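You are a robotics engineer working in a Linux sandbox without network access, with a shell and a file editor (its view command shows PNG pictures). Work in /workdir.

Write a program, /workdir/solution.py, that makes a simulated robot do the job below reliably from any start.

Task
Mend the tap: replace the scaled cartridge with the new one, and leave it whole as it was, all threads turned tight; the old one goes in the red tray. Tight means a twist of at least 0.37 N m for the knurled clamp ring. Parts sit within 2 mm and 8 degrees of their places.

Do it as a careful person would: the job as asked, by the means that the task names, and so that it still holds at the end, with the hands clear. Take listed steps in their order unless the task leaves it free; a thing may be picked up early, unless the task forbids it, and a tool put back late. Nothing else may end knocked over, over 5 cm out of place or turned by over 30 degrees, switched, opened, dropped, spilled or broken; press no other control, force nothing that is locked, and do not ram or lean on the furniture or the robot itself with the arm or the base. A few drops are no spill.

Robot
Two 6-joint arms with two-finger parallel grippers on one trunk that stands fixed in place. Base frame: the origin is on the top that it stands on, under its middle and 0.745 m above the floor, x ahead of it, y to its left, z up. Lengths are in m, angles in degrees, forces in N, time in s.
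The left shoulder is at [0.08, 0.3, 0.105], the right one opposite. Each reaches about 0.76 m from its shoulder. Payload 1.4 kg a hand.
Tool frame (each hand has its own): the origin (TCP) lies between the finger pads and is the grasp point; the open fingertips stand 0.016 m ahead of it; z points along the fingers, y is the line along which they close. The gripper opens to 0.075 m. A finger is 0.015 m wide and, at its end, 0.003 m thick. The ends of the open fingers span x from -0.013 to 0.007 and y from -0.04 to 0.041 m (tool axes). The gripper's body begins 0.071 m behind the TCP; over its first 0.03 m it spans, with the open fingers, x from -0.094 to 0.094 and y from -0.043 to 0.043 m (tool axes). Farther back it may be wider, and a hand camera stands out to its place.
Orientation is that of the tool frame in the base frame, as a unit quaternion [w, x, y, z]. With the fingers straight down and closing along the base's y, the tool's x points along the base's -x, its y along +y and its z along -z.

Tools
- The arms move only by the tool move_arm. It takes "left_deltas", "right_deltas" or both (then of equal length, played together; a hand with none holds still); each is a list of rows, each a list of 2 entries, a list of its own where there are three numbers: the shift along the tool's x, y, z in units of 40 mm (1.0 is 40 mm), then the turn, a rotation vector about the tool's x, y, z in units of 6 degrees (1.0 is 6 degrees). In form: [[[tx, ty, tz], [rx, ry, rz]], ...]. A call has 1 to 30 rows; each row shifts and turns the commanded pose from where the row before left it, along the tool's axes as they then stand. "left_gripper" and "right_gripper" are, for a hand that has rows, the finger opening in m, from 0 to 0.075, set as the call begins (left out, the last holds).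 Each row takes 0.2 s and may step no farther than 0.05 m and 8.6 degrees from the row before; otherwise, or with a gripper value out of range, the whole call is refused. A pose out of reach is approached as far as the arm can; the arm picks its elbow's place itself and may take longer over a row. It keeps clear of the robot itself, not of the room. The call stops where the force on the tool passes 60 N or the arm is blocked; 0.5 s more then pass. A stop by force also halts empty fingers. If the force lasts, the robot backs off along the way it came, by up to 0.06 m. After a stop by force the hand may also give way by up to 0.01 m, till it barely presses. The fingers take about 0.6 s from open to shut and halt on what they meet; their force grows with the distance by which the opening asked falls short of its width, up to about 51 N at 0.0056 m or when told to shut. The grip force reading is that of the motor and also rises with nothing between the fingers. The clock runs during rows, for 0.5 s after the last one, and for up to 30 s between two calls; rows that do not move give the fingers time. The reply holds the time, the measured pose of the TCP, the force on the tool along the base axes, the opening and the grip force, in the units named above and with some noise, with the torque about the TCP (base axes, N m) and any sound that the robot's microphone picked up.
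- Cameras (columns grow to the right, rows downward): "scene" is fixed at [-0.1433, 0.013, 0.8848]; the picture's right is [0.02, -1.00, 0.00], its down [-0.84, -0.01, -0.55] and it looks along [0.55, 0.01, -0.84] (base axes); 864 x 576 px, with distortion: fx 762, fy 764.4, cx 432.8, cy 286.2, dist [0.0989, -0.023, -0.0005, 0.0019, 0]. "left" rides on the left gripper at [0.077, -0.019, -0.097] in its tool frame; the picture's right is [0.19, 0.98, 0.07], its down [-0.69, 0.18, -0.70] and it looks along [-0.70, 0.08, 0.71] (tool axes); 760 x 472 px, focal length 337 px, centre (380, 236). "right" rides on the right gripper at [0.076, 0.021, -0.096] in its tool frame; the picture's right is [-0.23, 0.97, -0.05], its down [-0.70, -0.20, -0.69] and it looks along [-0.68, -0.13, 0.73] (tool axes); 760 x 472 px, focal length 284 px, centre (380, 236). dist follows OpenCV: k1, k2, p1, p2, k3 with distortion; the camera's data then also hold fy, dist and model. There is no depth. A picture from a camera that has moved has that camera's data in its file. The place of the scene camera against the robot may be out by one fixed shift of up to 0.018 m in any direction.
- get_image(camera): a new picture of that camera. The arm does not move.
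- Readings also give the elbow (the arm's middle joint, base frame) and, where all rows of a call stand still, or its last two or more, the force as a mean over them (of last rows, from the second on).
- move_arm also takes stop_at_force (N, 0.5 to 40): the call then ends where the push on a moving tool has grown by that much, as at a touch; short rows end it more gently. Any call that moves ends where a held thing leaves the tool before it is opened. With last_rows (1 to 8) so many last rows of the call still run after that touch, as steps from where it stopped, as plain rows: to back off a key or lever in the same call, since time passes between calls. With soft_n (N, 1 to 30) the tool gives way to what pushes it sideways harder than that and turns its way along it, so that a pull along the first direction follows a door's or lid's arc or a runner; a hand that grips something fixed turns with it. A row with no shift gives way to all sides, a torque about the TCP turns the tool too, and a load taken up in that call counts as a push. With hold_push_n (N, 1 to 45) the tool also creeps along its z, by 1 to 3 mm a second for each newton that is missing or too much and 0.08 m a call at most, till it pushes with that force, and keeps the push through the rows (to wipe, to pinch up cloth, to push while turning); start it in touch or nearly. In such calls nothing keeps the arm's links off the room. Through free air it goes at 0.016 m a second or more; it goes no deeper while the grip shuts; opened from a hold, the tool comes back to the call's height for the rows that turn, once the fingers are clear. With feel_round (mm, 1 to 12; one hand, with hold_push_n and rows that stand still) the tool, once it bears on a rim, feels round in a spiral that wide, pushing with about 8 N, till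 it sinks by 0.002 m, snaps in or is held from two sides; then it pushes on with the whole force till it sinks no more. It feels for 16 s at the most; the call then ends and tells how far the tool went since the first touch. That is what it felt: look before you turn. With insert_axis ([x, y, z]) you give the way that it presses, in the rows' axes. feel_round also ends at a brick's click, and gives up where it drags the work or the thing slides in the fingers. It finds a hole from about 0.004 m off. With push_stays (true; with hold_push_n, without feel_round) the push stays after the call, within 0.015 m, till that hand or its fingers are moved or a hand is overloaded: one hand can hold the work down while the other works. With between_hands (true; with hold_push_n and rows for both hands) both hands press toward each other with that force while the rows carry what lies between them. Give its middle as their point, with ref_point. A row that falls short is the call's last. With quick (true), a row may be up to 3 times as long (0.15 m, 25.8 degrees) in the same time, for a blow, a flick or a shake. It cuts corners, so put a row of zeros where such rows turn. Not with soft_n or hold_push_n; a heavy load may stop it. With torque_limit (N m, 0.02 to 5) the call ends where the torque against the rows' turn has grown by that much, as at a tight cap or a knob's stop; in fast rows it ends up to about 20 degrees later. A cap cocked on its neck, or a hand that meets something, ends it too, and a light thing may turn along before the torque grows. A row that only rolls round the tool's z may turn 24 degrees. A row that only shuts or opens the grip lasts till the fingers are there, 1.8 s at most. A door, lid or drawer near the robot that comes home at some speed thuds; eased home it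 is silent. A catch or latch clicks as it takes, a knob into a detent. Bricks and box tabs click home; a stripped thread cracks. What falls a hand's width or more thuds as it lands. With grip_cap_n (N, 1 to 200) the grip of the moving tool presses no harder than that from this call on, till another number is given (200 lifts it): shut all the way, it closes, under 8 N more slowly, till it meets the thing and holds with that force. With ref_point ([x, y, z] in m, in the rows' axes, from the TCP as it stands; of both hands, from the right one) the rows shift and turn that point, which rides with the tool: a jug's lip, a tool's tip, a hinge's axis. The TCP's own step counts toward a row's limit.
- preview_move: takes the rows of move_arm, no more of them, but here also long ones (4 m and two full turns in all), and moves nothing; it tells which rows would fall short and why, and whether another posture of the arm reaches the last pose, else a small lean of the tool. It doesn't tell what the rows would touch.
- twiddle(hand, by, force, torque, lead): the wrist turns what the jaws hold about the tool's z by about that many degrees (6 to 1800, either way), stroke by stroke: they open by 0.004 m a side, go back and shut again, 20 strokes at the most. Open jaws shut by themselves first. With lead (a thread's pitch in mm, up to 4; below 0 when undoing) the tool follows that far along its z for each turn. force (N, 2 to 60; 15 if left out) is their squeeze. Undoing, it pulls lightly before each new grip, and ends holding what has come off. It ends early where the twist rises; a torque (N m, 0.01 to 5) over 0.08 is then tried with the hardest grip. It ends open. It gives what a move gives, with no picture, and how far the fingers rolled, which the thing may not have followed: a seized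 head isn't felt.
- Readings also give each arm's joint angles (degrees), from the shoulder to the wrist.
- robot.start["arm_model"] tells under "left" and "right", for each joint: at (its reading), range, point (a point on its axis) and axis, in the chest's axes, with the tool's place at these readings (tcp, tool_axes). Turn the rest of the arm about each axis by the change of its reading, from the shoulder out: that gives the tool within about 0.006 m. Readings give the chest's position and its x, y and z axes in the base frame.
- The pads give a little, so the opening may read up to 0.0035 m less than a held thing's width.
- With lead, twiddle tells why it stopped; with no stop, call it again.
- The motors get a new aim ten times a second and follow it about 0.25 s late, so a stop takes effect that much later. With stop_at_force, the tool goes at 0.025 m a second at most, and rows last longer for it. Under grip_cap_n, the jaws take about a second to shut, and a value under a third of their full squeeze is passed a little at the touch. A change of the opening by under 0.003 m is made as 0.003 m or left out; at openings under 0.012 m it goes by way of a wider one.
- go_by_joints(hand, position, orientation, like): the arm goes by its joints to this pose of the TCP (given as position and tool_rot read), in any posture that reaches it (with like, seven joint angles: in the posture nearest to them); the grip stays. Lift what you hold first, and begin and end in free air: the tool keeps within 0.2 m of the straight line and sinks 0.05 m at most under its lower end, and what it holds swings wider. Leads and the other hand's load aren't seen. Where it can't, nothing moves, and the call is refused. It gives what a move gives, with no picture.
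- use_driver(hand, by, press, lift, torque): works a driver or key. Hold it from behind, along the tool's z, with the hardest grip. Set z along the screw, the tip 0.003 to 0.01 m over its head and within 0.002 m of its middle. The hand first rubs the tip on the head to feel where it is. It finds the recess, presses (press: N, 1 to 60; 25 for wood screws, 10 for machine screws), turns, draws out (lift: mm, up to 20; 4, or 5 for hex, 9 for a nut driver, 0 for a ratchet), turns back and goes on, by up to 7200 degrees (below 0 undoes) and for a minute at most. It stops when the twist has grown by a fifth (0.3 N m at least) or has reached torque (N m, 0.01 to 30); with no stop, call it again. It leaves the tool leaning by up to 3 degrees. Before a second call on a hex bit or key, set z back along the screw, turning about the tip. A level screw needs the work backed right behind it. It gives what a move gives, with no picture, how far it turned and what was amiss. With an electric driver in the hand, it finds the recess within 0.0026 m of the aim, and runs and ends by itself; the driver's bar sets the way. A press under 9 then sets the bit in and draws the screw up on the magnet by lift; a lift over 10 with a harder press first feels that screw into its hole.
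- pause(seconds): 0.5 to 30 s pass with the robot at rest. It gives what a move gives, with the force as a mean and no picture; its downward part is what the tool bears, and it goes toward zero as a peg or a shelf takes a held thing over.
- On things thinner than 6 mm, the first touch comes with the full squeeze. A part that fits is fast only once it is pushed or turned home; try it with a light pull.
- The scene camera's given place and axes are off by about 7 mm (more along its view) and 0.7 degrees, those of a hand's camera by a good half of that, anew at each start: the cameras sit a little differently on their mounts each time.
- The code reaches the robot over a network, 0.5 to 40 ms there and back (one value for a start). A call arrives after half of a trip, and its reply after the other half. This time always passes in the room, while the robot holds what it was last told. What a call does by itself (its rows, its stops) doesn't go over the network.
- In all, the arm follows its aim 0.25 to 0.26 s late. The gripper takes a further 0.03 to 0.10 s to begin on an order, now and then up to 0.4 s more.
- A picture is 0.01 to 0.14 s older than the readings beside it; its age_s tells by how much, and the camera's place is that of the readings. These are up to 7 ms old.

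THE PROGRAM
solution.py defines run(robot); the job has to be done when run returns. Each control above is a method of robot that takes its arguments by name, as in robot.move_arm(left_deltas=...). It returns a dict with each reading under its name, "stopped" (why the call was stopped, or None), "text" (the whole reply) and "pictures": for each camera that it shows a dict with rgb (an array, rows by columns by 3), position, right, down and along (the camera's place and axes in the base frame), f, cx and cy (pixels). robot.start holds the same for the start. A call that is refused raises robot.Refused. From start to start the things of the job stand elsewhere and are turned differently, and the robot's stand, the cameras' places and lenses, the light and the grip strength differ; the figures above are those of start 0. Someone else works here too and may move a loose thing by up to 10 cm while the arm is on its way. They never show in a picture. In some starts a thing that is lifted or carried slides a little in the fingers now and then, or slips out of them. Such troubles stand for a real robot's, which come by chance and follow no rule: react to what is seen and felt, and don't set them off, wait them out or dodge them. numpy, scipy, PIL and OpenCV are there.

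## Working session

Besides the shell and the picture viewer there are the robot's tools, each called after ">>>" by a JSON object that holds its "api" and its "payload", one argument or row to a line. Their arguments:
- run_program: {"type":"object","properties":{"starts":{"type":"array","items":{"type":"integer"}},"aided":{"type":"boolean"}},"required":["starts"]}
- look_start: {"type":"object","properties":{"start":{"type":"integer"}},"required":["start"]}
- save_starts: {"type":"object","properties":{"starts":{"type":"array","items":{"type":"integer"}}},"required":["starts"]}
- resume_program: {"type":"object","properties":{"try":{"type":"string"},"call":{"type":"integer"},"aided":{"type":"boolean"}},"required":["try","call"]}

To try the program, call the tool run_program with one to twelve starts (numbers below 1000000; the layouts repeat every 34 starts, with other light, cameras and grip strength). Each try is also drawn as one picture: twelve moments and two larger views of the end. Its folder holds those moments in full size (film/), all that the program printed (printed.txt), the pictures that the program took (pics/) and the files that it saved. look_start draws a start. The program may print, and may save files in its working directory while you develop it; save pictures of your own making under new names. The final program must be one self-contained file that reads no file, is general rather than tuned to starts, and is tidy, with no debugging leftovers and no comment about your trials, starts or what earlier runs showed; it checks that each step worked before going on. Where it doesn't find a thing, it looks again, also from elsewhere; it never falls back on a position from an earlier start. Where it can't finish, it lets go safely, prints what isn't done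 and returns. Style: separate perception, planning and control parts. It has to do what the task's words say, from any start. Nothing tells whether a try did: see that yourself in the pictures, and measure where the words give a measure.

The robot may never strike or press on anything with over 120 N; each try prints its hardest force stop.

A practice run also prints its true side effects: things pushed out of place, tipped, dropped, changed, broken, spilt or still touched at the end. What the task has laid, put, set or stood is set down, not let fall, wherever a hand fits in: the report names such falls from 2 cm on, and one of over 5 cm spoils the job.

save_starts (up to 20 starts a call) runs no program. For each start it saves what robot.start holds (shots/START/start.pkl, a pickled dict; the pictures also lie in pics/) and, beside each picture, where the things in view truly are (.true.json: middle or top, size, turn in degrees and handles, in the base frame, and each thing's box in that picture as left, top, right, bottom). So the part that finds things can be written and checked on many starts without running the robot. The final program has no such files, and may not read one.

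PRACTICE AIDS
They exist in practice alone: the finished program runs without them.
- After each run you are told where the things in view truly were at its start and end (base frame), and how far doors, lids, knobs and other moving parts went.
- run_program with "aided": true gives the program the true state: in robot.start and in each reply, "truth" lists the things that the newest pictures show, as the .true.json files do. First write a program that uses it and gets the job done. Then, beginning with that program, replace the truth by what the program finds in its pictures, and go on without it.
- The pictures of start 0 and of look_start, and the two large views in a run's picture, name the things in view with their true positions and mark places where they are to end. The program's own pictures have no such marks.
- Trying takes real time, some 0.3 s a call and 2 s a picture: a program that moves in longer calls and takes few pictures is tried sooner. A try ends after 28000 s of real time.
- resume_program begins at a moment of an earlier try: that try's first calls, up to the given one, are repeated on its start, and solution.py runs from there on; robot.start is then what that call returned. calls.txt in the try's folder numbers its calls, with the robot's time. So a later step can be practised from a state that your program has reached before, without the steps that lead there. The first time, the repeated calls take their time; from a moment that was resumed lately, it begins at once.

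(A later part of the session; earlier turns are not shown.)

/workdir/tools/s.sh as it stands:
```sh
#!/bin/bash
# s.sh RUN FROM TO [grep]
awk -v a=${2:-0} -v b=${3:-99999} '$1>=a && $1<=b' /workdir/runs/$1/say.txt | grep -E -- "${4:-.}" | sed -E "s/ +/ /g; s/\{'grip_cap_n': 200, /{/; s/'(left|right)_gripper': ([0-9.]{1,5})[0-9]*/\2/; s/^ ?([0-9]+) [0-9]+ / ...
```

```bash
cd /workdir && cat src/b_shapes.py src/c_fit.py; cat tools/dev.py tools/snap.py
```

```text
# ======================================================================================
# Shapes: solids that tell their edges as seen from an eye, and what lies inside them
# ======================================================================================

class Solid:
    """Edges come as rows of: point (3), tangent (3), outward normal (3), faces turned to the eye (1)."""

    def __init__(self, frame, colour, weight):
        self.frame = np.eye(4) if frame is None else frame
        self.colour = colour
        self.weight = weight

    @staticmethod
    def crease(points, tangents, first, second, eye, sharp):
        facing = (((eye - points) * first).sum(1) > 0) * 1 + (((eye - points) * second).sum(1) > 0)
        if not sharp:
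            facing = facing % 2
        return np.c_[points, tangents, unit(first + second), facing]

    def distance(self, points):
        """How far points are from the cylinder or box around the solid; below zero inside it."""
        beyond = self.beyond(points)
        return length(np.maximum(beyond, 0)) + np.minimum(beyond.max(-1), 0)


class Lathe(Solid):
    """A body of revolution about z. The profile (radius, height in mm) runs counter-clockwise."""
    CELL = 0.25 * MM

    def __init__(self, profile, frame=None, colour=None, weight=1.0, counts=None):
        super().__init__(frame, colour, weight)
        self.profile = np.array(profile, float) * MM
        self.sides = np.roll(self.profile, -1, 0) - self.profile
        self.normals = unit(self.sides[:, ::-1] * [1, -1])
        self.counts = counts or (np.ceil(self.profile[:, 0] / (0.3 * MM)).astype(int),
                                 np.round(np.abs(self.sides[:, 1]) / (1.6 * MM)).astype(int))
        self.low, self.high = self.profile[:, 1].min(), self.profile[:, 1].max()
        self.centre = np.array([0, 0, (self.low + self.high) / 2])
        self.radius = np.hypot(self.profile[:, 0].max(), (self.high - self.low) / 2)
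        self.section = None

    def edges(self, eye):
        rows = []
        distance = length(eye[:2])
        for i, (r, z) in enumerate(self.profile):
            before, after = self.normals[i - 1], self.normals[i]
            if self.counts[0][i]:
                angle = (np.arange(self.counts[0][i]) + 0.5) * 2 * np.pi / self.counts[0][i]
                out = np.c_[np.cos(angle), np.sin(angle), 0 * angle]
                rows.append(self.crease(out * r + UP * z, np.cross(UP, out), out * before[0] + UP * before[1],
                                        out * after[0] + UP * after[1], eye, before @ after < 0.75))
            count = self.counts[1][i]
            if count and after[0] > 0.05:
                cosine = (r - after[1] * (eye[2] - z) / after[0]) / max(distance, 1e-6)
                along = self.profile[i] + np.outer((np.arange(count) + 0.5) / count, self.sides[i])
                for side in (-1, 1):
                    angle = bearing(eye) + side * np.arccos(np.clip(cosine, -1, 1))
                    out = np.array([np.cos(angle), np.sin(angle), 0])
                    rest = np.r_[unit(out * self.sides[i, 0] + UP * self.sides[i, 1]),
                                 out * after[0] + UP * after[1], abs(cosine) < 1]
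                    rows.append(np.c_[along[:, :1] * out + along[:, 1:] * UP, np.tile(rest, (count, 1))])
        return np.vstack(rows)

    def contains(self, points):
        if self.section is None:
            corners = (self.profile - [0, self.low]) / self.CELL + [0, 2]
            corners[self.profile[:, 0] == 0, 0] = -4
            size = corners.max(0).astype(int) + 4
            image = np.zeros((size[1], size[0]), np.uint8)
            cv2.fillPoly(image, [np.round(corners * 16).astype(np.int32)], 1, shift=4)
            self.section = cv2.erode(image, np.ones((3, 3), np.uint8)) > 0
        rows, columns = self.section.shape
        column = np.minimum(np.hypot(points[..., 0], points[..., 1]) / self.CELL + 0.5, columns - 1)
        row = np.clip((points[..., 2] - self.low) / self.CELL + 2.5, 0, rows - 1)
        return self.section[row.astype(int), column.astype(int)]

    def beyond(self, points):
        z = points[..., 2]
        return np.stack([length(points[..., :2]) - self.profile[:, 0].max(),
                         np.maximum(self.low - z, z - self.high)], -1)

    def hull(self):
        """Points on the solid's outside."""
        return np.array([(r * np.cos(a), r * np.sin(a), z) for r, z in self.profile
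                         if r > 0.65 * self.profile[:, 0].max() for a in np.arange(8) * np.pi / 4])

    def smooth_at(self, *corners):
        """Leaves out the circles of these corners of the profile, or of all."""
        self.counts[0][list(corners) or slice(None)] = 0
        return self


class Loft(Solid):
    """A body of rectangular sections along z, each (z, x from, x to, y from, y to) in mm."""

    def __init__(self, sections, frame=None, colour=None, weight=1.0, counts=None, spacing=2.0):
        super().__init__(frame, colour, weight)
        self.sections = np.array(sections, float) * MM
        corners = np.array([[(x0, y0, z), (x1, y0, z), (x1, y1, z), (x0, y1, z)]
                            for z, x0, x1, y0, y1 in self.sections])
        across = np.roll(corners, -1, 1) - corners
        rise = corners[1:] - corners[:-1]
        walls = unit(np.cross(across[:-1], rise))
        self.lines = [(corners[k, i], rise[k, i], walls[k, i - 1], walls[k, i])
                      for k in range(len(rise)) for i in range(4)]
        self.lines += [(corners[k, i], across[k, i], walls[k, i], cap)
                       for k, cap in ((0, -UP), (-1, UP)) for i in range(4)]
        self.counts = counts or [max(2, int(np.linalg.norm(line[1]) / (spacing * MM))) for line in self.lines]
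        self.centre, self.low, self.high = corners.mean((0, 1)), corners.min((0, 1)), corners.max((0, 1))
        self.radius = np.linalg.norm(corners - self.centre, axis=2).max()
        share = np.concatenate([(np.arange(n) + 0.7) / (n + 0.4) for n in self.counts])[:, None]
        start, step, self.first, self.second = np.repeat(np.array(self.lines), self.counts, 0).transpose(1, 0, 2)
        self.points, self.tangents = start + share * step, unit(step)

    def edges(self, eye):
        return self.crease(self.points, self.tangents, self.first, self.second, eye, True)

    def contains(self, points):
        z, margin = points[..., 2], 0.15 * MM
        x0, x1, y0, y1 = (np.interp(z, self.sections[:, 0], self.sections[:, k]) for k in range(1, 5))
        return ((z > self.sections[0, 0] + margin) & (z < self.sections[-1, 0] - margin)
                & (points[..., 0] > x0 + margin) & (points[..., 0] < x1 - margin)
                & (points[..., 1] > y0 + margin) & (points[..., 1] < y1 - margin))

    def beyond(self, points):
        return np.maximum(self.low - points, points - self.high)

    def hull(self):
        return np.array([start + share * step for start, step, _, _ in self.lines[:4] for share in (0, 0.5, 1)])


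class Ball(Solid):
    """A ball that only hides what lies behind it."""

    def __init__(self, centre, radius):
        super().__init__(None, None, 0)
        self.centre, self.radius = centre, radius

    def contains(self, points):
        return length(points - self.centre) < self.radius


def box(x, y, z, **options):
    return Loft([(z[0], *x, *y), (z[1], *x, *y)], **options)


def rod(start, end, radius, **options):
    """A cylinder between two points (mm), of which only the sides show."""
    start, step = np.array(start, float), np.array(end, float) - start
    profile = [(0, 0), (radius, 0), (radius, length(step)), (0, length(step))]
    return Lathe(profile, pose(start * MM) @ swing(UP, step), **options).smooth_at()


# ======================================================================================
# Perception, part 1: pictures, and fitting solids to their edges
# ======================================================================================

class Picture:
    """One picture with its lens and the camera's pose as the robot gives it."""

    def __init__(self, data):
        self.rgb = np.asarray(data["rgb"]).astype(np.float32)
        self.height, self.width = self.rgb.shape[:2]
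        self.focal = np.array([data["f"], data.get("fy", data["f"])], float)
        self.centre = np.array([data["cx"], data["cy"]], float) - 0.5
        axes = Rotation.from_matrix(np.array([data["right"], data["down"], data["along"]], float).T)
        self.given = pose(data["position"], axes.as_matrix())
        if data.get("dist") is not None and np.any(data["dist"]):
            lens = np.array([[self.focal[0], 0, self.centre[0]], [0, self.focal[1], self.centre[1]], [0, 0, 1]])
            maps = cv2.initUndistortRectifyMap(lens, np.array(data["dist"], float), None, lens,
                                               (self.width, self.height), cv2.CV_32FC1)
            self.rgb = cv2.remap(self.rgb, *maps, cv2.INTER_LINEAR, borderMode=cv2.BORDER_REPLICATE)
        self.smooth = cv2.GaussianBlur(self.rgb, (0, 0), 0.6)
        self.fields = {}

    def project(self, points):
        return points[..., :2] / np.maximum(points[..., 2:], 1e-3) * self.focal + self.centre

    def rays(self, pixels):
        flat = (np.asarray(pixels, float) - self.centre) / self.focal
        return unit(np.concatenate([flat, np.ones_like(flat[..., :1])], -1))

    def shows(self, pixels, margin=2):
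        return ((pixels >= margin) & (pixels < [self.width - 1 - margin, self.height - 1 - margin])).all(-1)

    def sample(self, pixels, image=None):
        grid = np.asarray(pixels, np.float32)
        flat = grid.reshape(-1, grid.shape[-2] if grid.ndim > 2 else 1, 2)
        image = self.smooth if image is None else image
        values = cv2.remap(image, flat, None, cv2.INTER_LINEAR, borderMode=cv2.BORDER_REPLICATE)
        return values.reshape(grid.shape[:-1] + image.shape[2:])

    def field(self, colour, blur):
        """Blurred edge directions: of a colour's rise, or without a colour of any edge, as a doubled angle."""
        if (colour, blur) not in self.fields:
            image = tint(self.smooth, colour).astype(np.float32) if colour else self.smooth
            dx, dy = (cv2.Sobel(image, cv2.CV_32F, *order, scale=0.125) for order in ((1, 0), (0, 1)))
            if colour:
                field = np.dstack([dx, dy]) / np.sqrt(dx ** 2 + dy ** 2 + 0.06 ** 2)[..., None]
            else:
                xx, yy, xy = (dx * dx).sum(2), (dy * dy).sum(2), (dx * dy).sum(2)
                field = np.dstack([xx - yy, 2 * xy]) / (xx + yy + (3 + 0.05 * image.mean(2)) ** 2)[..., None]
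            self.fields[colour, blur] = cv2.GaussianBlur(field.astype(np.float32), (0, 0), blur)
        return self.fields[colour, blur]


def tint(rgb, colour):
    """How strongly pixels lean to a colour; only differences between neighbours matter."""
    red, green, blue = np.moveaxis(np.log(np.maximum(rgb, 0) + 12.0), -1, 0)
    if colour == "blue":
        return blue - red
    if colour == "red":
        return red - green
    if colour == "brass":
        return (red + green) / 2 - blue
    return -(red + green + blue) / 3


def hidden(points, solids):
    """Which points (camera frame) lie behind any of the solids, given as (solid, pose in the camera frame)."""
    result = np.zeros(len(points), bool)
    distance = np.linalg.norm(points, axis=1)
    rays = points / distance[:, None]
    for solid, T in solids:
        T = T @ solid.frame
        centre = apply(T, solid.centre)
        middle = rays @ centre
        half = np.sqrt(np.maximum(solid.radius ** 2 - (centre @ centre - middle ** 2), 0))
        near, far = np.maximum(middle - half, 0.005), np.minimum(middle + half, distance - 0.6 * MM)
        chosen = np.flatnonzero((far > near) & ~result)
        if len(chosen):
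            steps = np.linspace(0, 1, int(np.clip(solid.radius / (0.9 * MM), 16, 56))) ** 1.4
            depth = far[chosen, None] - steps * (far - near)[chosen, None]
            result[chosen] = solid.contains(apply(inverse(T), rays[chosen, None] * depth[..., None])).any(1)
    return result


def edge_rows(solids):
    """The edges of all solids that have a weight, in the camera frame."""
    rows = []
    for solid, T in solids:
        if solid.weight > 0:
            T = T @ solid.frame
            own = solid.edges(inverse(T)[:3, 3])
            R = T[:3, :3].T
            rows.append(np.c_[own[:, :3] @ R + T[:3, 3], own[:, 3:6] @ R, own[:, 6:9] @ R, own[:, 9]])
    return rows


class Outline:
    """The visible edge points of posed solids in one picture, with the picture's edges near each."""
    CANDIDATES = 3

    def __init__(self, picture, solids, screens=()):
        self.picture = picture
        rows = edge_rows(solids)
        drawn = [solid for solid, _ in solids if solid.weight > 0]
        owner = np.repeat(np.arange(len(drawn)), [len(r) for r in rows])
        rows = np.vstack(rows)
        pixels = picture.project(rows[:, :3])
        along = picture.project(rows[:, :3] + 0.1 * MM * rows[:, 3:6]) - pixels
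        keep = np.flatnonzero((rows[:, 9] > 0) & (rows[:, 2] > 0.02) & picture.shows(pixels, 3))
        keep = keep[~hidden(rows[keep, :3], [*solids, *screens])]
        self.index, self.drawn, self.owner = keep, drawn, owner[keep]
        self.points, self.pixels, self.along = rows[keep, :3], pixels[keep], unit(along[keep])
        normal = self.along[:, ::-1] * [1, -1]
        outward = picture.project(self.points + 0.1 * MM * rows[keep, 6:9]) - self.pixels
        self.normal = normal * np.where((outward * normal).sum(1) < 0, -1, 1)[:, None]
        self.rim = rows[keep, 9] == 1
        self.weight = np.array([solid.weight for solid in drawn])[self.owner]

    def strength(self, reach):
        """Edge strength (0 to 1) and raw contrast along each point's normal, in steps of half a pixel."""
        offsets = np.arange(-2 * int(reach) - 5, 2 * int(reach) + 6) * 0.5
        line = self.pixels[:, None] + offsets[:, None] * self.normal[:, None]
        strips = [self.picture.sample(line + k * self.along[:, None]) for k in (-1.3, 0, 1.3)]
        profile = sum(strips) / 3
        contrast = np.linalg.norm(profile[:, 5:-3] - profile[:, 3:-5], axis=2)
        sideways = np.linalg.norm(strips[2] - strips[0], axis=2)[:, 4:-4] / 2.6
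        level = profile.mean(2)[:, 4:-4]
        strength = contrast ** 2 / (contrast ** 2 + (3.0 + 0.05 * level) ** 2 + 6 * sideways ** 2)
        for k, solid in enumerate(self.drawn):
            rows = np.flatnonzero((self.owner == k) & self.rim)
            if solid.colour and len(rows):
                own = tint(profile[rows], solid.colour)
                strength[rows] *= np.clip(0.15 + (own[:, :-8] - own[:, 8:]) / 0.25, 0.05, 1.6)
        return offsets[4:-4], strength * self.picture.shows(line[:, 4:-4], 1), contrast

    def search(self, reach):
        offsets, strength, contrast = self.strength(reach)
        left, middle, right = contrast[:, :-2], contrast[:, 1:-1], contrast[:, 2:]
        nearby = ndimage.maximum_filter1d(contrast, 11, axis=1)[:, 1:-1]
        score = np.where((middle >= left) & (middle > right), strength[:, 1:-1] * middle / (nearby + 1e-6), 0)
        fine = offsets[1:-1] + 0.25 * np.clip((left - right) / np.minimum(left - 2 * middle + right, -1e-6), -1, 1)
        best = np.argsort(-score * np.exp(-0.5 * (fine / (reach + 1)) ** 2), axis=1)[:, :self.CANDIDATES]
        self.found, self.score = np.take_along_axis(fine, best, 1), np.take_along_axis(score, best, 1)

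    def offsets(self, solids):
        """How far each point has moved along its normal when the solids are posed anew."""
        moved = np.vstack(edge_rows(solids))[self.index, :3]
        return ((self.picture.project(moved) - self.pixels) * self.normal).sum(1)

    def rough_score(self, pixels, chosen, blur):
        """How well each set of places (sets, chosen points, 2) lies on edges that run the right way."""
        nx, ny = self.normal[chosen].T
        weight = self.weight[chosen] * self.picture.shows(pixels)
        field = self.picture.sample(pixels, self.picture.field(None, blur))
        score = field[..., 0] * (nx ** 2 - ny ** 2) + field[..., 1] * 2 * nx * ny
        colours = np.array([solid.colour or "" for solid in self.drawn])[self.owner[chosen]]
        for colour in set(colours) - {""}:
            rows = np.flatnonzero((colours == colour) & self.rim[chosen])
            if len(rows):
                field = self.picture.sample(pixels[:, rows], self.picture.field(colour, blur))
                score[:, rows] = 0.4 * score[:, rows] - 1.2 * (field[..., 0] * nx[rows] + field[..., 1] * ny[rows])
        return (score * weight).sum(1)


class Scene:
    """A picture, a function that poses solids in its camera's frame by some numbers, and what may hide them."""

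    def __init__(self, picture, solids, screens=()):
        self.picture, self.solids, self.screens = picture, solids, screens

    def outline(self, numbers):
        return Outline(self.picture, self.solids(numbers), self.screens)


class Fit:
    """Finds the numbers of a scene at which its solids best meet the edges; prior is their covariance about zero."""
    SHARED = 5.0  # neighbouring edge points share their errors, so this many count as one

    def __init__(self, scene, prior, start, reaches=(4, 2)):
        self.scene, self.prior, self.numbers = scene, np.linalg.inv(prior), start
        self.covariance, self.support, self.count, self.total = prior, 0.0, 0, 0.0
        for reach in reaches:
            self.refine(reach)

    @property
    def merit(self):
        return self.total * np.exp(-0.008 * self.numbers @ self.prior @ self.numbers)

    def refine(self, reach):
        outline = self.scene.outline(self.numbers)
        self.count = len(outline.index)
        if self.count < 8:
            self.support = self.total = 0.0
            return
        slopes = np.array([outline.offsets(self.scene.solids(self.numbers + step)) / 1e-5
                           for step in 1e-5 * np.eye(len(self.numbers))]).T
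        outline.search(reach)
        change = np.zeros(len(self.numbers))
        for sigma in np.geomspace(0.6 * reach, max(0.2 * reach, 0.55), 8):
            misses = outline.found - (slopes @ change)[:, None]
            match = outline.score * np.exp(-0.5 * (misses / sigma) ** 2)
            share = match / (match.sum(1, keepdims=True) + 0.2)
            trust = outline.weight / (self.SHARED * (0.7 * sigma) ** 2)
            information = slopes.T @ (slopes * (trust * share.sum(1))[:, None]) + self.prior
            pull = slopes.T @ (trust * (share * misses).sum(1)) - self.prior @ (self.numbers + change)
            change += np.linalg.solve(information, pull)
        self.numbers = self.numbers + change
        self.covariance = np.linalg.inv(information)
        self.total = float(np.minimum((outline.score * np.exp(-0.5 * (misses / 0.8) ** 2)).max(1), 1) @ outline.weight)
        self.support = self.total / outline.weight.sum()


def rough_guesses(scene, prior, keep):
    """A few different guesses for the numbers of a scene, best first, from a random search over the prior."""
    root, start = np.linalg.cholesky(prior), np.zeros(len(prior))
    outline = scene.outline(start)
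    chosen = np.arange(len(outline.index))[::len(outline.index) // 220 + 1]
    if not len(chosen):
        return [start]
    moved = [np.vstack(edge_rows(scene.solids(0.02 * column)))[outline.index[chosen], :3] for column in root.T]
    slopes = (scene.picture.project(np.array(moved)) - outline.pixels[chosen]) / 0.02
    flat = slopes.reshape(len(root), -1)
    metric = 2 * flat @ flat.T / flat.shape[1]
    if np.trace(metric) < 1.5 ** 2:
        return [start]

    def scores(trials, blur):
        total = outline.rough_score(outline.pixels[chosen] + np.tensordot(trials, slopes, 1), chosen, blur)
        return total * np.exp(-0.012 * (trials ** 2).sum(1))

    def distinct(trials, values, count, apart):
        picked = []
        while len(picked) < count and values.max() > -np.inf:
            picked.append(trials[np.argmax(values)])
            gaps = trials - picked[-1]
            values = np.where(((gaps @ metric) * gaps).sum(1) < apart ** 2, -np.inf, values)
        return np.array(picked)

    random, draws = np.random.default_rng(0), int(np.clip(6 * np.trace(metric), 400, 6000))
    trials = random.normal(size=(draws, len(root))) * random.uniform(0.4, 1.5, (draws, 1))
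    best = distinct(trials, scores(trials, 3.0), 3 * keep, 5.0)
    for blur, size in ((3.0, 3.0), (3.0, 2.0), (1.5, 1.5), (1.5, 1.0), (1.5, 0.7)):
        local = np.linalg.cholesky(np.linalg.inv(metric / size ** 2 + 4 * np.eye(len(root))))
        trials = best[:, None] + random.normal(size=(60, len(root))) @ local.T * np.linspace(0, 1, 60)[:, None] ** 0.3
        values = scores(trials.reshape(-1, len(root)), blur).reshape(len(best), -1)
        best, values = trials[np.arange(len(best)), values.argmax(1)], values.max(1)
    return [root @ guess for guess in distinct(best, values, keep, 2.0)]


def best_fit(scene, prior, keep=3):
    """The best of the fits that begin at the rough guesses."""
    fit = max((Fit(scene, prior, guess) for guess in rough_guesses(scene, prior, keep)), key=lambda f: f.merit)
    fit.refine(2)
    return fit
import sys,pickle,glob,json,os,time
sys.path.insert(0,'/workdir/tools')
for _f in sorted(glob.glob('/workdir/src/[a-y]_*.py')): exec(compile(open(_f).read(),_f,'exec'))
from mont import mont
np.set_printoptions(precision=2,suppress=True,linewidth=170)
def overlay(pic,solids,sc=3,pad=25,roi=None,flip=True,size=None):
    o=Outline(pic,solids)
    if roi is None:
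        px=o.pixels if len(o.pixels) else np.array([[0,0],[pic.width,pic.height]])
        x0,y0=np.maximum(px.min(0)-pad,0).astype(int); x1,y1=np.minimum(px.max(0)+pad,[pic.width,pic.height]).astype(int)
    else: x0,y0,x1,y1=roi
    if size: sc=size/max(x1-x0,y1-y0)
    im=cv2.resize(pic.rgb[y0:y1,x0:x1,::-1].astype(np.uint8),None,fx=sc,fy=sc,interpolation=cv2.INTER_CUBIC)
    for p,r in zip(o.pixels,o.rim):
        q=((p-[x0,y0]+0.5)*sc-0.5)*16
        cv2.circle(im,(int(q[0]),int(q[1])),14,(0,255,0) if r else (255,0,255),-1,cv2.LINE_AA,4)
    return np.ascontiguousarray(im[::-1,::-1]) if flip else im
def q2T(p,q): return pose(p,Rotation.from_quat([q[1],q[2],q[3],q[0]]).as_matrix())
def loadlog(run):
    """list of dicts: cam, pic, reading(last)"""
    L=pickle.load(open(sorted(glob.glob(f'/workdir/runs/{run}/log.pkl')+glob.glob(f'/workdir/runs/{run}_*/log.pkl'))[0],'rb')); out=[]; last=None
    for tag,r in L:
        if 'left_position' in r: last=r
        for c,p in r.get('pictures',{}).items():
            out.append(dict(tag=tag,cam=c,pic=Picture(p),read=last,truth=r.get('truth'),
                tool=q2T(last[c+'_position'],last[c+'_tool_rot']) if c!='scene' else None))
    return out,L
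def mm(T):
    s=as_six(T); return np.r_[s[:3]*1000,s[3:]/DEG]
def bundle(items,g0,gs,rounds=((10,6),(6,3),(3,2),(2,),(2,)),verbose=True,minsup=0.0):
    """items: list of (scene(g,l), local spread). g0 dict name->value, gs dict/number sigma (same units)."""
    names=list(g0); g=np.array([g0[n] for n in names],float); gi=g.copy()
    sg=np.array([gs.get(n,gs.get('*')) if isinstance(gs,dict) else gs for n in names],float)
    loc=[None]*len(items); D=lambda v:dict(zip(names,v))
    for reaches in rounds:
        H=np.diag(1/sg**2); b=-(g-gi)/sg**2; sups=[]
        for i,(sc,sp) in enumerate(items):
            f=Fit(lambda l:sc(D(g),l),np.diag(np.square(sp)),reaches,loc[i]); loc[i]=f.numbers; sups.append(f.support)
            if f.support<minsup: continue
            outs=[Outline(p,s) for p,s in sc(D(g),f.numbers)]; J=[]
            n=len(f.numbers)
            for k in range(n+len(g)):
                d=np.zeros(n+len(g)); d[k]=1e-5 if k<n else 0.01
                v=sc(D(g+d[n:]),f.numbers+d[:n])
                J.append(np.concatenate([o.offsets(x[1]) for o,x in zip(outs,v)])/d[k])
            J=np.array(J).T; J[np.abs(J)>1e5]=0
            r=reaches[-1]
            for o in outs: o.search(r)
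            found,score,w=(np.concatenate([getattr(o,a) for o in outs]) for a in ('found','score','weight'))
            s=max(0.45*r,0.6); m=score*np.exp(-0.5*(found/s)**2); sh=m/(m.sum(1,keepdims=True)+0.2); t=w/(5*(0.7*s)**2)
            A=J.T@(J*(t*sh.sum(1))[:,None]); c=J.T@(t*(sh*found).sum(1))
            A[:n,:n]+=f.prior; c[:n]-=f.prior@f.numbers
            K=np.linalg.solve(A[:n,:n],A[:n,n:]).T
            H+=A[n:,n:]-K@A[:n,n:]; b+=c[n:]-K@c[:n]
        g=g+np.linalg.solve(H,b); sd=np.sqrt(np.diag(np.linalg.inv(H)))
    if verbose: print(' '.join(f'{n}={v:.2f}({s:.2f})' for n,v,s in zip(names,g,sd))); print('support',np.array(sups))
    return D(g),loc
def views(run):
    L=pickle.load(open(glob.glob(f'/workdir/runs/{run}*/log.pkl')[0],'rb')); V=[];last=None
    for t,r in L:
        if 'left_position' in r: last=r
        if 'cam_from_tap' in r:
            c,p=list(r['pictures'].items())[0]
            V.append(dict(tag=t,cam=c,pic=Picture(p),T=r['cam_from_tap'],mount=r['mount'],w=last[c+'_gripper_width'],truth=r.get('truth')))
    return V
def frozen(f,g0):
    """same edge counts whatever g is"""
    ref=f(g0)
    def h(g):
        out=[]
        for s,r in zip(f(g),ref):
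            if s is r: out.append(s)
            elif isinstance(s,Lathe): s.counts=r.counts; out.append(s)
            else: out.append(Loft(s.sections/MM,s.frame,s.colour,s.weight,r.counts))
        return out
    return h
def item(v,f,g0,sp=(1.5,0.5),T=None):
    hs=[(s,v['mount']) for s in hand_solids(v['w'])]; f=frozen(f,g0); T=v['T'] if T is None else T
    return (lambda g,l:[(v['pic'],[(s,T@nudge(l)) for s in f(g)]+hs)],[sp[0]*MM]*3+[sp[1]*DEG]*3)

def truth(s):
    T={}
    for c in ('scene','left','right'):
        for t in json.load(open(f'/workdir/shots/{s}/pics/000_{c}.true.json'))['things']:
            if 'centre' in t: T[t['name']]=t
    return T
OFFS={'spare basin mixer':32,'new cartridge':1.7,'scaled cartridge':1.7,'mixer lever':33.4}
def true_pose(t): return shift(*t['centre'][:2],t['foot_top_z'][0])@turn(z=t['yaw']*DEG)@shift(y=OFFS.get(t['name'],0)*MM)
def start(s): return pickle.load(open(f'/workdir/shots/{s}/start.pkl','rb'))
exec(open('/workdir/tools/snap.py').read())
def stream(path):
    out=[]
    with open(path,'rb') as f:
        while True:
            try: out.append(pickle.load(f))
            except (EOFError,pickle.UnpicklingError): return out
class Run:
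    def __init__(s,name):
        L=stream(f'/workdir/runs/{name}/looks.pkl'); s.start=L[0]; s.looks={l['call']:l for l in L[1:]}; s.w=World(s.start); s.name=name
    def data(s,call):
        l=s.looks[call]; return dict(l['pic'],rgb=cv2.imdecode(l['pic']['png'],1))
    def view(s,call):
        l=s.looks[call]; restore(s.w,l['state']); return View(s.w,l['cam'],s.data(call))
    def show(s,call,follow=(),size=520,things=None,hand=True,roi=None,raw=False):
        v=s.view(call); w=s.w
        for n in follow: v.follow(getattr(w,n))
        fb=inverse(v.camera.place); th=[getattr(w,n) for n in things] if things else [t for t in w.things if w.known(t)]
        so=[(x,fb@t.place) for t in th for x in t.model.solids]
        if roi is None and things:
            px=Outline(v.picture,so).pixels
            if len(px): c=(px.min(0)+px.max(0))/2; h=(px.max(0)-px.min(0)).max()/2+30; roi=[int(x) for x in (*np.maximum(c-h,0),*np.minimum(c+h,[v.picture.width,v.picture.height]))]
        if hand and v.camera.parent: so+=[(x,fb@v.camera.parent.place) for x in hand_solids(v.camera.parent.opening,1.0)]
        if roi is None: roi=(0,0,v.picture.width,v.picture.height)
        if raw: so=[(so[0][0],shift(z=-1))]
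        return overlay(v.picture,so,roi=roi,size=size,flip=v.camera.parent is not None)
def moves_of(name,skip=('plug',)):
    r=Run(name); last={}
    for c,l in r.looks.items():
        for t in l['truth'] or []:
            if 'centre' in t and not any(k in t['name'] for k in skip):
                p=np.array(t['centre']); n=t['name']
                if n in last and length(p-last[n][1])>0.004 and p[2]<0.06 and last[n][1][2]<0.06 or (n in last and 'leaflet' in n and length(p-last[n][1])>0.004): print(name,last[n][0],'->',c,n,np.round((p-last[n][1])*1000))
                last[n]=(c,p)


# ---------------- development only: state snapshots ----------------
def snapshot(world):
    F=world.filter.frames
    return dict(cov=world.filter.covariance.copy(),frames=[dict(pose=f.pose.copy(),parent=F.index(f.parent) if f.parent else None,
        **{k:(np.copy(getattr(f,k)) if isinstance(getattr(f,k),np.ndarray) else getattr(f,k)) for k in ('seated','errors','joints','opening') if hasattr(f,k)}) for f in F])
def restore(world,s):
    F=world.filter.frames; n=len(s['cov']); world.filter.covariance[:n,:n]=s['cov']
    for f,d in zip(F,s['frames']):
        for k,v in d.items(): setattr(f,k,(F[v] if v is not None else None) if k=='parent' else (np.copy(v) if isinstance(v,np.ndarray) else v))
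TRUE_NAMES={'tap':'spare basin mixer','grey tray':'grey spares tray','red tray':'red tray','old cartridge':'scaled cartridge','new cartridge':'new cartridge','clamp ring':'clamp ring','dome':'dome cover','lever':'mixer lever','leaflet':'mixer leaflet'}
TRUE_OFFS={'spare basin mixer':32,'new cartridge':1.7,'scaled cartridge':1.7,'mixer lever':33.4}
def true_place(tr,name):
    for t in tr or []:
        if TRUE_NAMES.get(name,name) in t['name'] and 'foot_top_z' in t:
            return shift(*t['centre'][:2],t['foot_top_z'][0])@turn(z=t['yaw']*DEG)@shift(y=TRUE_OFFS.get(t['name'],0)*MM)
def f1(v,n=1): return '['+' '.join('%.*f'%(n,x) for x in np.ravel(v))+']'
def six(T,n=1):
    s=as_six(T); return f1(np.r_[s[:3]*1000,s[3:]/DEG],n)
```

View /workdir/start0/pics/000_scene.png

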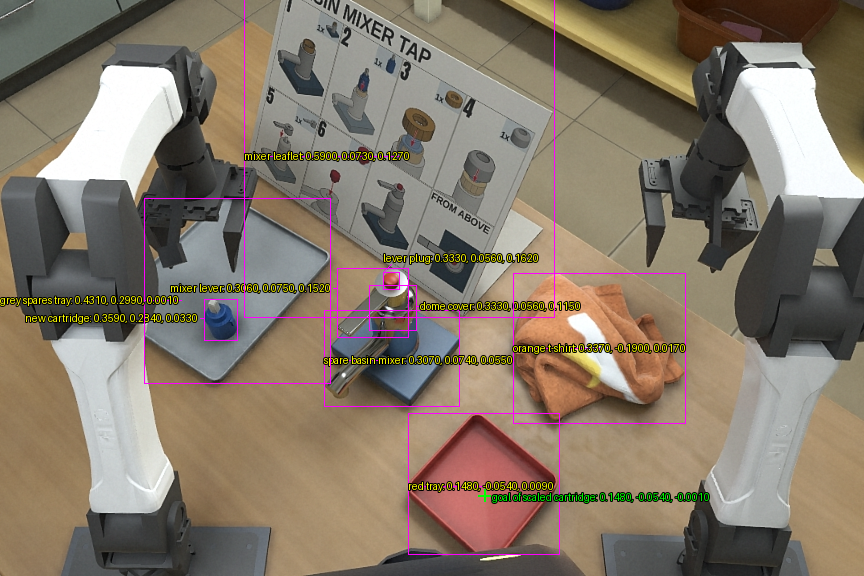

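```bash
cd /workdir && for r in 019_start0 019_start2 019_start3 019_start5; do echo == $r; grep -n -E "TROUBLE|>attempt|END|CRASH" runs/$r/say.txt | cut -c1-140 | tail -6; ls runs/$r | grep state | tr '\n' ' '; done; tools/s.sh 019_start2 235 999 | tail -60
```

```text
== 019_start0
1:   0     0 >attempt survey
34:   8    18 >attempt take_off lever
82:  37    52         !! TROUBLE Missing the lever is not where it was
90:  41    59 END cpu 15
state_0.pkl state_41.pkl state_8.pkl == 019_start2
198: 106   170 >attempt take_off old cartridge
232: 124   187 >attempt discard old cartridge
249: 135   203 >attempt put_on new cartridge 32
329: 177   250 >attempt put_on clamp ring 4
474: 262   396       !! TROUBLE Trouble stopped in row 16 (left hand): the held thing left the tool; the commanded pose is now the measured 
482: 266   406 END cpu 41
state_0.pkl state_106.pkl state_124.pkl state_135.pkl state_147.pkl state_156.pkl state_177.pkl state_184.pkl state_192.pkl state_200.pkl state_246.pkl state_266.pkl state_37.pkl state_58.pkl state_8.pkl == 019_start3
114:  55    72 >attempt take_off clamp ring
201: 108   180 >attempt take_off old cartridge
232: 124   197 >attempt discard old cartridge
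249: 135   213 >attempt put_on new cartridge 32
353: 193   277       !! TROUBLE Trouble the new cartridge does not sit in its place
359: 195   283 END cpu 33
state_0.pkl state_108.pkl state_124.pkl state_135.pkl state_164.pkl state_172.pkl state_195.pkl state_36.pkl state_55.pkl state_8.pkl == 019_start5
188: 101   156 >attempt take_off old cartridge
223: 119   174 >attempt discard old cartridge
240: 130   189 >attempt put_on new cartridge 32
346: 190   259 >attempt put_on clamp ring 4
361: 200   271           !! TROUBLE Trouble the fingers did not get hold of the clamp ring
367: 202   277 END cpu 34
state_0.pkl state_101.pkl state_119.pkl state_130.pkl state_162.pkl state_170.pkl state_190.pkl state_202.pkl state_36.pkl state_56.pkl state_8.pkl 235 l 22 [363.7 122.4 120.5] w66.5 g0 F [-0 1 -0] Tz-0.06 
236 see l tap 0.63/0.62 n481 d[-0.5 0.4 0 0.1 0 0.3] err[2 -8 1 -2]
236 see l clamp ring 0.65/0.65 n158 d[0.4 -0.3 0.2 0.1 -0.1 -0.0] ontap[0.1 -0.1 0.7 0 -0.2 0.0] TRUE[-0 -0 1 0 0 151]
237 l 1 {'grip_cap_n': 16, 0.0} [363.8 122.4 120.2] w49.4 g15 F [-0 1 0] Tz0.01 
238 l 1 [364.0 122.8 120.2] w49.4 g14 F [1 0 1] Tz0.03 
238 bear {'up': -1.0} miss [0.2 0.4 0 0 0 0.0] 
239 l 22 [363.5 118.4 119.6] w49.4 g15 F [-0 -1 0] Tz-0.01 
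239 bear {} miss [0.9 1.1 0.1 0.4 0 0.4] 
240 l 1 {0.067} [363.6 118.2 119.6] w67.3 g0 F [-1 0 -0] Tz0.01 
240 >grip_ring -0.003457 2.964 0.2793 0.0001697 16
241 l 22 [364.1 122.4 119.6] w67.3 g0 F [0 1 1] Tz-0.03 
242 see l tap 0.62/0.62 n504 d[-0.4 0.3 -0.1 0.1 0 0.3] err[2 -8 1 -2]
242 see l clamp ring 0.67/0.67 n156 d[0.3 -0.2 0.2 0 -0.1 -0.0] ontap[0.0 -0.1 0.1 0 -0.2 -0.0] TRUE[-0 -0 1 0 0 -19]
243 l 1 {'grip_cap_n': 16, 0.0} [364.1 122.8 119.1] w49.7 g14 F [-1 1 -0] Tz-0.05 
244 l 1 [364.2 122.8 119.2] w49.7 g14 F [-2 1 1] Tz-0.02 
244 bear {'up': -1.0} miss [0.1 0 0.1 0 0.0 -0.1] 
245 l 22 [363.3 118.5 118.3] w49.7 g14 F [-3 0 1] Tz0.05 
245 bear {} miss [0.7 1.2 -0.9 0.6 0 0.3] 
246 l 1 {0.067} [363.0 118.0 118.4] w66.7 g0 F [1 0 -1] Tz0.00 
246 >tighten_ring -0.003457 1.48 0.2793
246 >grip_ring -0.003457 1.48 0.2793 0
247 l 12 [366.4 118.3 118.2] w66.7 g0 F [2 -0 -1] Tz-0.07 
248 see l tap 0.55/0.56 n527 d[-0.7 0.2 0.1 0.1 0.2 -0.3] err[2 -8 1 -2]
248 see l clamp ring 0.66/0.66 n157 d[0.2 -0.2 -0.1 -0.1 0.1 -0.0] ontap[0.0 0 -0.3 -0.1 0 -0.0] TRUE[-0 -0 0 0 0 172]
249 l 1 [367.1 119.3 118.1] w66.7 g0 F [1 -1 2] Tz-0.03 
250 l 1 {0.0} [366.6 119.7 118.0] w48.7 g50 F [-2 0 -1] Tz-0.05 
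251 l 1 [366.4 118.6 118.3] w48.7 g50 F [0 -0 -3] Tz0.00 
251 bear {} miss [0.5 -0.8 -0.3 -0.2 0 0.7] 
252 l 1 [366.9 119.6 118.4] w48.7 g50 F [2 -2 -0] Tz0.08 
252 bear {} miss [1.0 0.3 -0.2 -0.2 0 0.7] 
253 l 1 [366.5 118.7 118.3] w48.7 g51 F [1 -0 -1] Tz0.06 
253 bear {} miss [0.6 -0.5 -0.3 -0.1 0 0.7] 
254 l 1 [366.8 119.1 118.2] w48.7 g49 F [-3 1 -3] Tz0.08 
254 bear {} miss [1.0 0.1 -0.4 -0.1 0 0.4] 
255 l 1 [367.1 119.5 118.0] w48.7 g50 F [-2 0 0] Tz0.05 
256 l 1 {0.067} [367.0 119.3 118.4] w66.7 g0 F [-2 1 -1] Tz-0.02 
256 >grip_ring 1.48 2.964 0.2793 0 16
257 l 13 [364.5 121.8 119.7] w66.7 g0 F [-2 2 -1] Tz-0.03 
258 see l tap 0.61/0.61 n506 d[-0.7 0.2 -0.2 0 0.0 0.3] err[2 -8 1 -2]
258 see l clamp ring 0.65/0.65 n156 d[0.3 -0.3 -0.1 0.1 -0.1 -0.0] ontap[0.1 -0.1 -0.4 -0.1 -0.1 0.0] TRUE[-0 -0 0 0 0 163]
259 l 1 {'grip_cap_n': 16, 0.0} [364.1 122.5 119.5] w49.6 g14 F [1 1 -0] Tz0.02 
260 l 1 [364.3 122.7 119.4] w49.6 g15 F [-2 2 -1] Tz0.00 
260 bear {'up': -1.0} miss [0.2 0.2 -0.1 0.1 0.2 0.0] 
261 l 22 [374.8 96.0 121.9] w22.3 g0 F [-2 0 -0] Tz0.05 !! stopped in row 16 (left hand): the held thing left the tool; the commanded pose is now the measured one ## stop
262 . go_b l 0 [374.3 93.5 122.2] w10.6 g0 F [3 -3 4] Tz-0.04 
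262 bear {} miss [25.2 -8.4 5.1 -5.5 0.5 44.6] 
262 !! TROUBLE Trouble stopped in row 16 (left hand): the held thing left the tool; the commanded pose is now the measured one
262 >withdraw
262 >clear_view
262 >stop_helping
263 r 4 [380.8 90.4 121.4] w0.0 g34 F [1 -1 -0] Tz-0.01 
264 r 9 [388.3 25.7 209.8] w0.0 g35 F [5 2 -4] Tz-0.05 
265 r 13 [333.5 -396.4 159.1] w0.0 g34 F [2 -3 -0] Tz0.02 
266 l 14 [286.1 387.3 195.4] w0.0 g16 F [2 0 2] Tz-0.03 
266 END cpu 41
```

```bash
cd /workdir && tools/s.sh 019_start5 186 202; tools/s.sh 019_start0 24 41; cat runs/019_start5/calls.txt | sed -n 188,200p | cut -c1-100
```

```text
186 l 1 {0.028} [257.0 196.2 143.3] w28.1 g0 F [0 -1 2] Tz0.02 
186 >back_off new cartridge
187 l 3 [257.3 196.9 164.8] w28.1 g0 F [-3 1 -3] Tz0.01 
188 l 3 {0.075} [234.0 198.9 180.6] w74.4 g0 F [3 -1 2] Tz-0.05 
189 see l tap 0.58/0.58 n594 d[0.5 0.3 0.2 0.2 0.1 -0.5] err[13 -1 3 -1]
189 see l new cartridge 0.49/0.50 n272 d[0.4 -1.3 -1.4 -0.3 0.1 0.1] ontap[-0.9 1.5 -1.9 0.6 -0.3 0.2] TRUE[-1 1 0 0 0 0]
190 see r tap 0.58/0.57 n783 d[0.1 0 0.1 0 0.0 0.0] err[13 -1 3 -1]
190 see r new cartridge 0.53/0.53 n272 d[0.2 -0.9 1.4 0 0.2 -0.0] ontap[-0.9 0.8 -0.9 0.5 -0.1 0.2] TRUE[-1 1 0 0 0 0]
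190 >confirm_seated new cartridge
190 >attempt put_on clamp ring 4
190 >put_on clamp ring 4
190 >fetch clamp ring
190 >grasp left clamp ring _
191 l 14 {0.075} [227.8 428.5 57.7] w74.4 g0 F [0 -0 2] Tz-0.01 
192 see l clamp ring 0.54/0.55 n187 d[-6.1 -6.8 0.2 -0.4 0.4 0.9] err[31 3 1 0]
193 l 2 [218.0 429.5 57.9] w74.4 g0 F [2 1 -0] Tz0.03 
194 l 4 {0.074} [216.7 453.0 30.1] w74.4 g0 F [1 -1 1] Tz0.03 
195 see l clamp ring 0.11/0.45 n201 d[-10.7 -22.2 1.5 0.3 -0.2 0.0] err[16 2 3 0]
196 l 3 [213.9 452.2 31.8] w73.9 g0 F [5 -4 15] Tz0.14 
197 l 1 [213.7 452.3 31.6] w73.9 g0 F [4 -2 18] Tz0.16 
198 l 1 [213.7 452.3 31.5] w73.9 g0 F [3 -4 19] Tz0.17 
198 >close_on left clamp ring
199 l 1 {0.0} [190.4 454.4 29.5] w0.0 g42 F [-2 -1 19] Tz0.04 
200 l 1 {0.069} [213.2 459.2 31.3] w68.4 g0 F [2 -2 17] Tz0.06 
200 !! TROUBLE Trouble the fingers did not get hold of the clamp ring
200 >withdraw
200 >clear_view
200 >stop_helping
201 r 14 [297.5 -388.3 199.7] w74.9 g0 F [3 1 1] Tz-0.06 
202 l 10 [280.0 387.4 193.5] w68.6 g0 F [-1 0 -2] Tz0.01 
202 END cpu 34
24 l 1 [328.7 40.7 163.8] w36.9 g51 F [0 2 -10] Tz-0.06 
24 bear {'up': 10.0} miss [0.6 -0.1 0.5 0.1 -0.1 0.0] ontap[0.7 0.3 1.8 0 -0.3 -0.1]
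25 l 1 [328.9 40.5 164.4] w36.9 g51 F [-1 2 -15] Tz-0.06 
25 bear {'up': 13.0} miss [0.8 -0.3 0.6 0.1 -0.1 0.0] ontap[0.8 0.6 2.4 0 -0.3 -0.1]
26 l 1 [329.0 40.6 165.5] w36.9 g51 F [6 -4 -10] Tz0.01 
26 bear {'up': 16.0} miss [0.9 -0.3 1.1 -0.1 -0.2 0.1] ontap[0.7 0.7 3.4 0.2 -0.4 -0.0]
27 l 2 [334.6 33.2 222.2] w36.9 g52 F [4 -2 1] Tz-0.03 ## heard: pop
27 bear {'up': 19.0} miss [1.0 -6.8 57.2 -7.0 -7.0 -0.6] ontap[3.8 14.6 57.2 9.8 -1.5 -0.3]
28 l 3 [326.4 42.1 216.4] w36.9 g51 F [-3 3 -5] Tz-0.02 
29 see l tap 0.49/0.50 n49 d[-0.4 -0.3 0.6 0.1 0 -0.0] err[-9 9 -3 0]
29 see l lever 0.39/0.42 n205 d[-0.1 0.9 0.4 1.4 0.1 -0.8] held[5.3 0.2 13.9 -0.3 20.3 -0.1] ontap[1.7 -0.1 54.8 0.6 -0.3 -0.9] TRUE[1 -2 55 0 0 0]
29 >park left lever
29 >set_down left lever _ grey tray
30 l 11 [415.4 371.1 68.0] w36.9 g51 F [-3 -0 -1] Tz-0.02 
31 see l grey tray 0.81/0.81 n105 d[-3.9 6.0 -3.5 0.7 0.5 0.2] err[-17 14 -3 0]
31 see l lever 0.45/0.47 n206 d[-0.2 -0.1 -0.1 -0.2 0.3 0.1] held[5.4 0.3 14.0 -0.6 20.5 -0.1]
32 l 4 [410.2 371.3 25.6] w36.9 g51 F [0 0 0] Tz0.01 
33 l 4 [410.2 371.5 23.3] w36.9 g51 F [-0 -0 7] Tz0.04 
33 bear {} miss [-0.8 -0.2 6.7 -0.1 0.6 0.0] 
34 l 1 {0.056} [413.9 368.3 25.0] w56.9 g0 F [1 -1 4] Tz0.07 
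35 l 4 [415.6 368.6 48.3] w56.9 g0 F [-3 -1 -1] Tz0.01 
36 l 4 [392.3 359.4 70.8] w56.9 g0 F [3 1 1] Tz-0.01 
37 see l lever False 0.28/0.29 n209 d[0.0 0 0 0 0 0.0] err[-15 14 24 1]
37 !! TROUBLE Missing the lever is not where it was
37 >withdraw
37 >clear_view
37 >stop_helping
38 r 3 [333.2 19.5 27.3] w0.0 g34 F [-0 -1 -1] Tz-0.14 
39 r 5 [326.3 -24.5 65.5] w0.0 g35 F [1 0 -1] Tz0.02 
40 r 12 [303.7 -397.3 206.6] w0.0 g34 F [-0 2 -3] Tz-0.04 
41 l 5 [313.4 381.7 210.9] w56.9 g0 F [-0 -1 -1] Tz0.02 
41 END cpu 15
188 259.1 s move_arm
189 259.1 s get_image
190 259.6 s get_image
191 263.5 s move_arm
192 263.5 s get_image
193 264.6 s move_arm
194 265.9 s move_arm
195 265.9 s get_image
196 267.3 s move_arm
197 268.1 s move_arm
198 268.8 s move_arm
199 269.9 s move_arm
200 271.0 s move_arm
```

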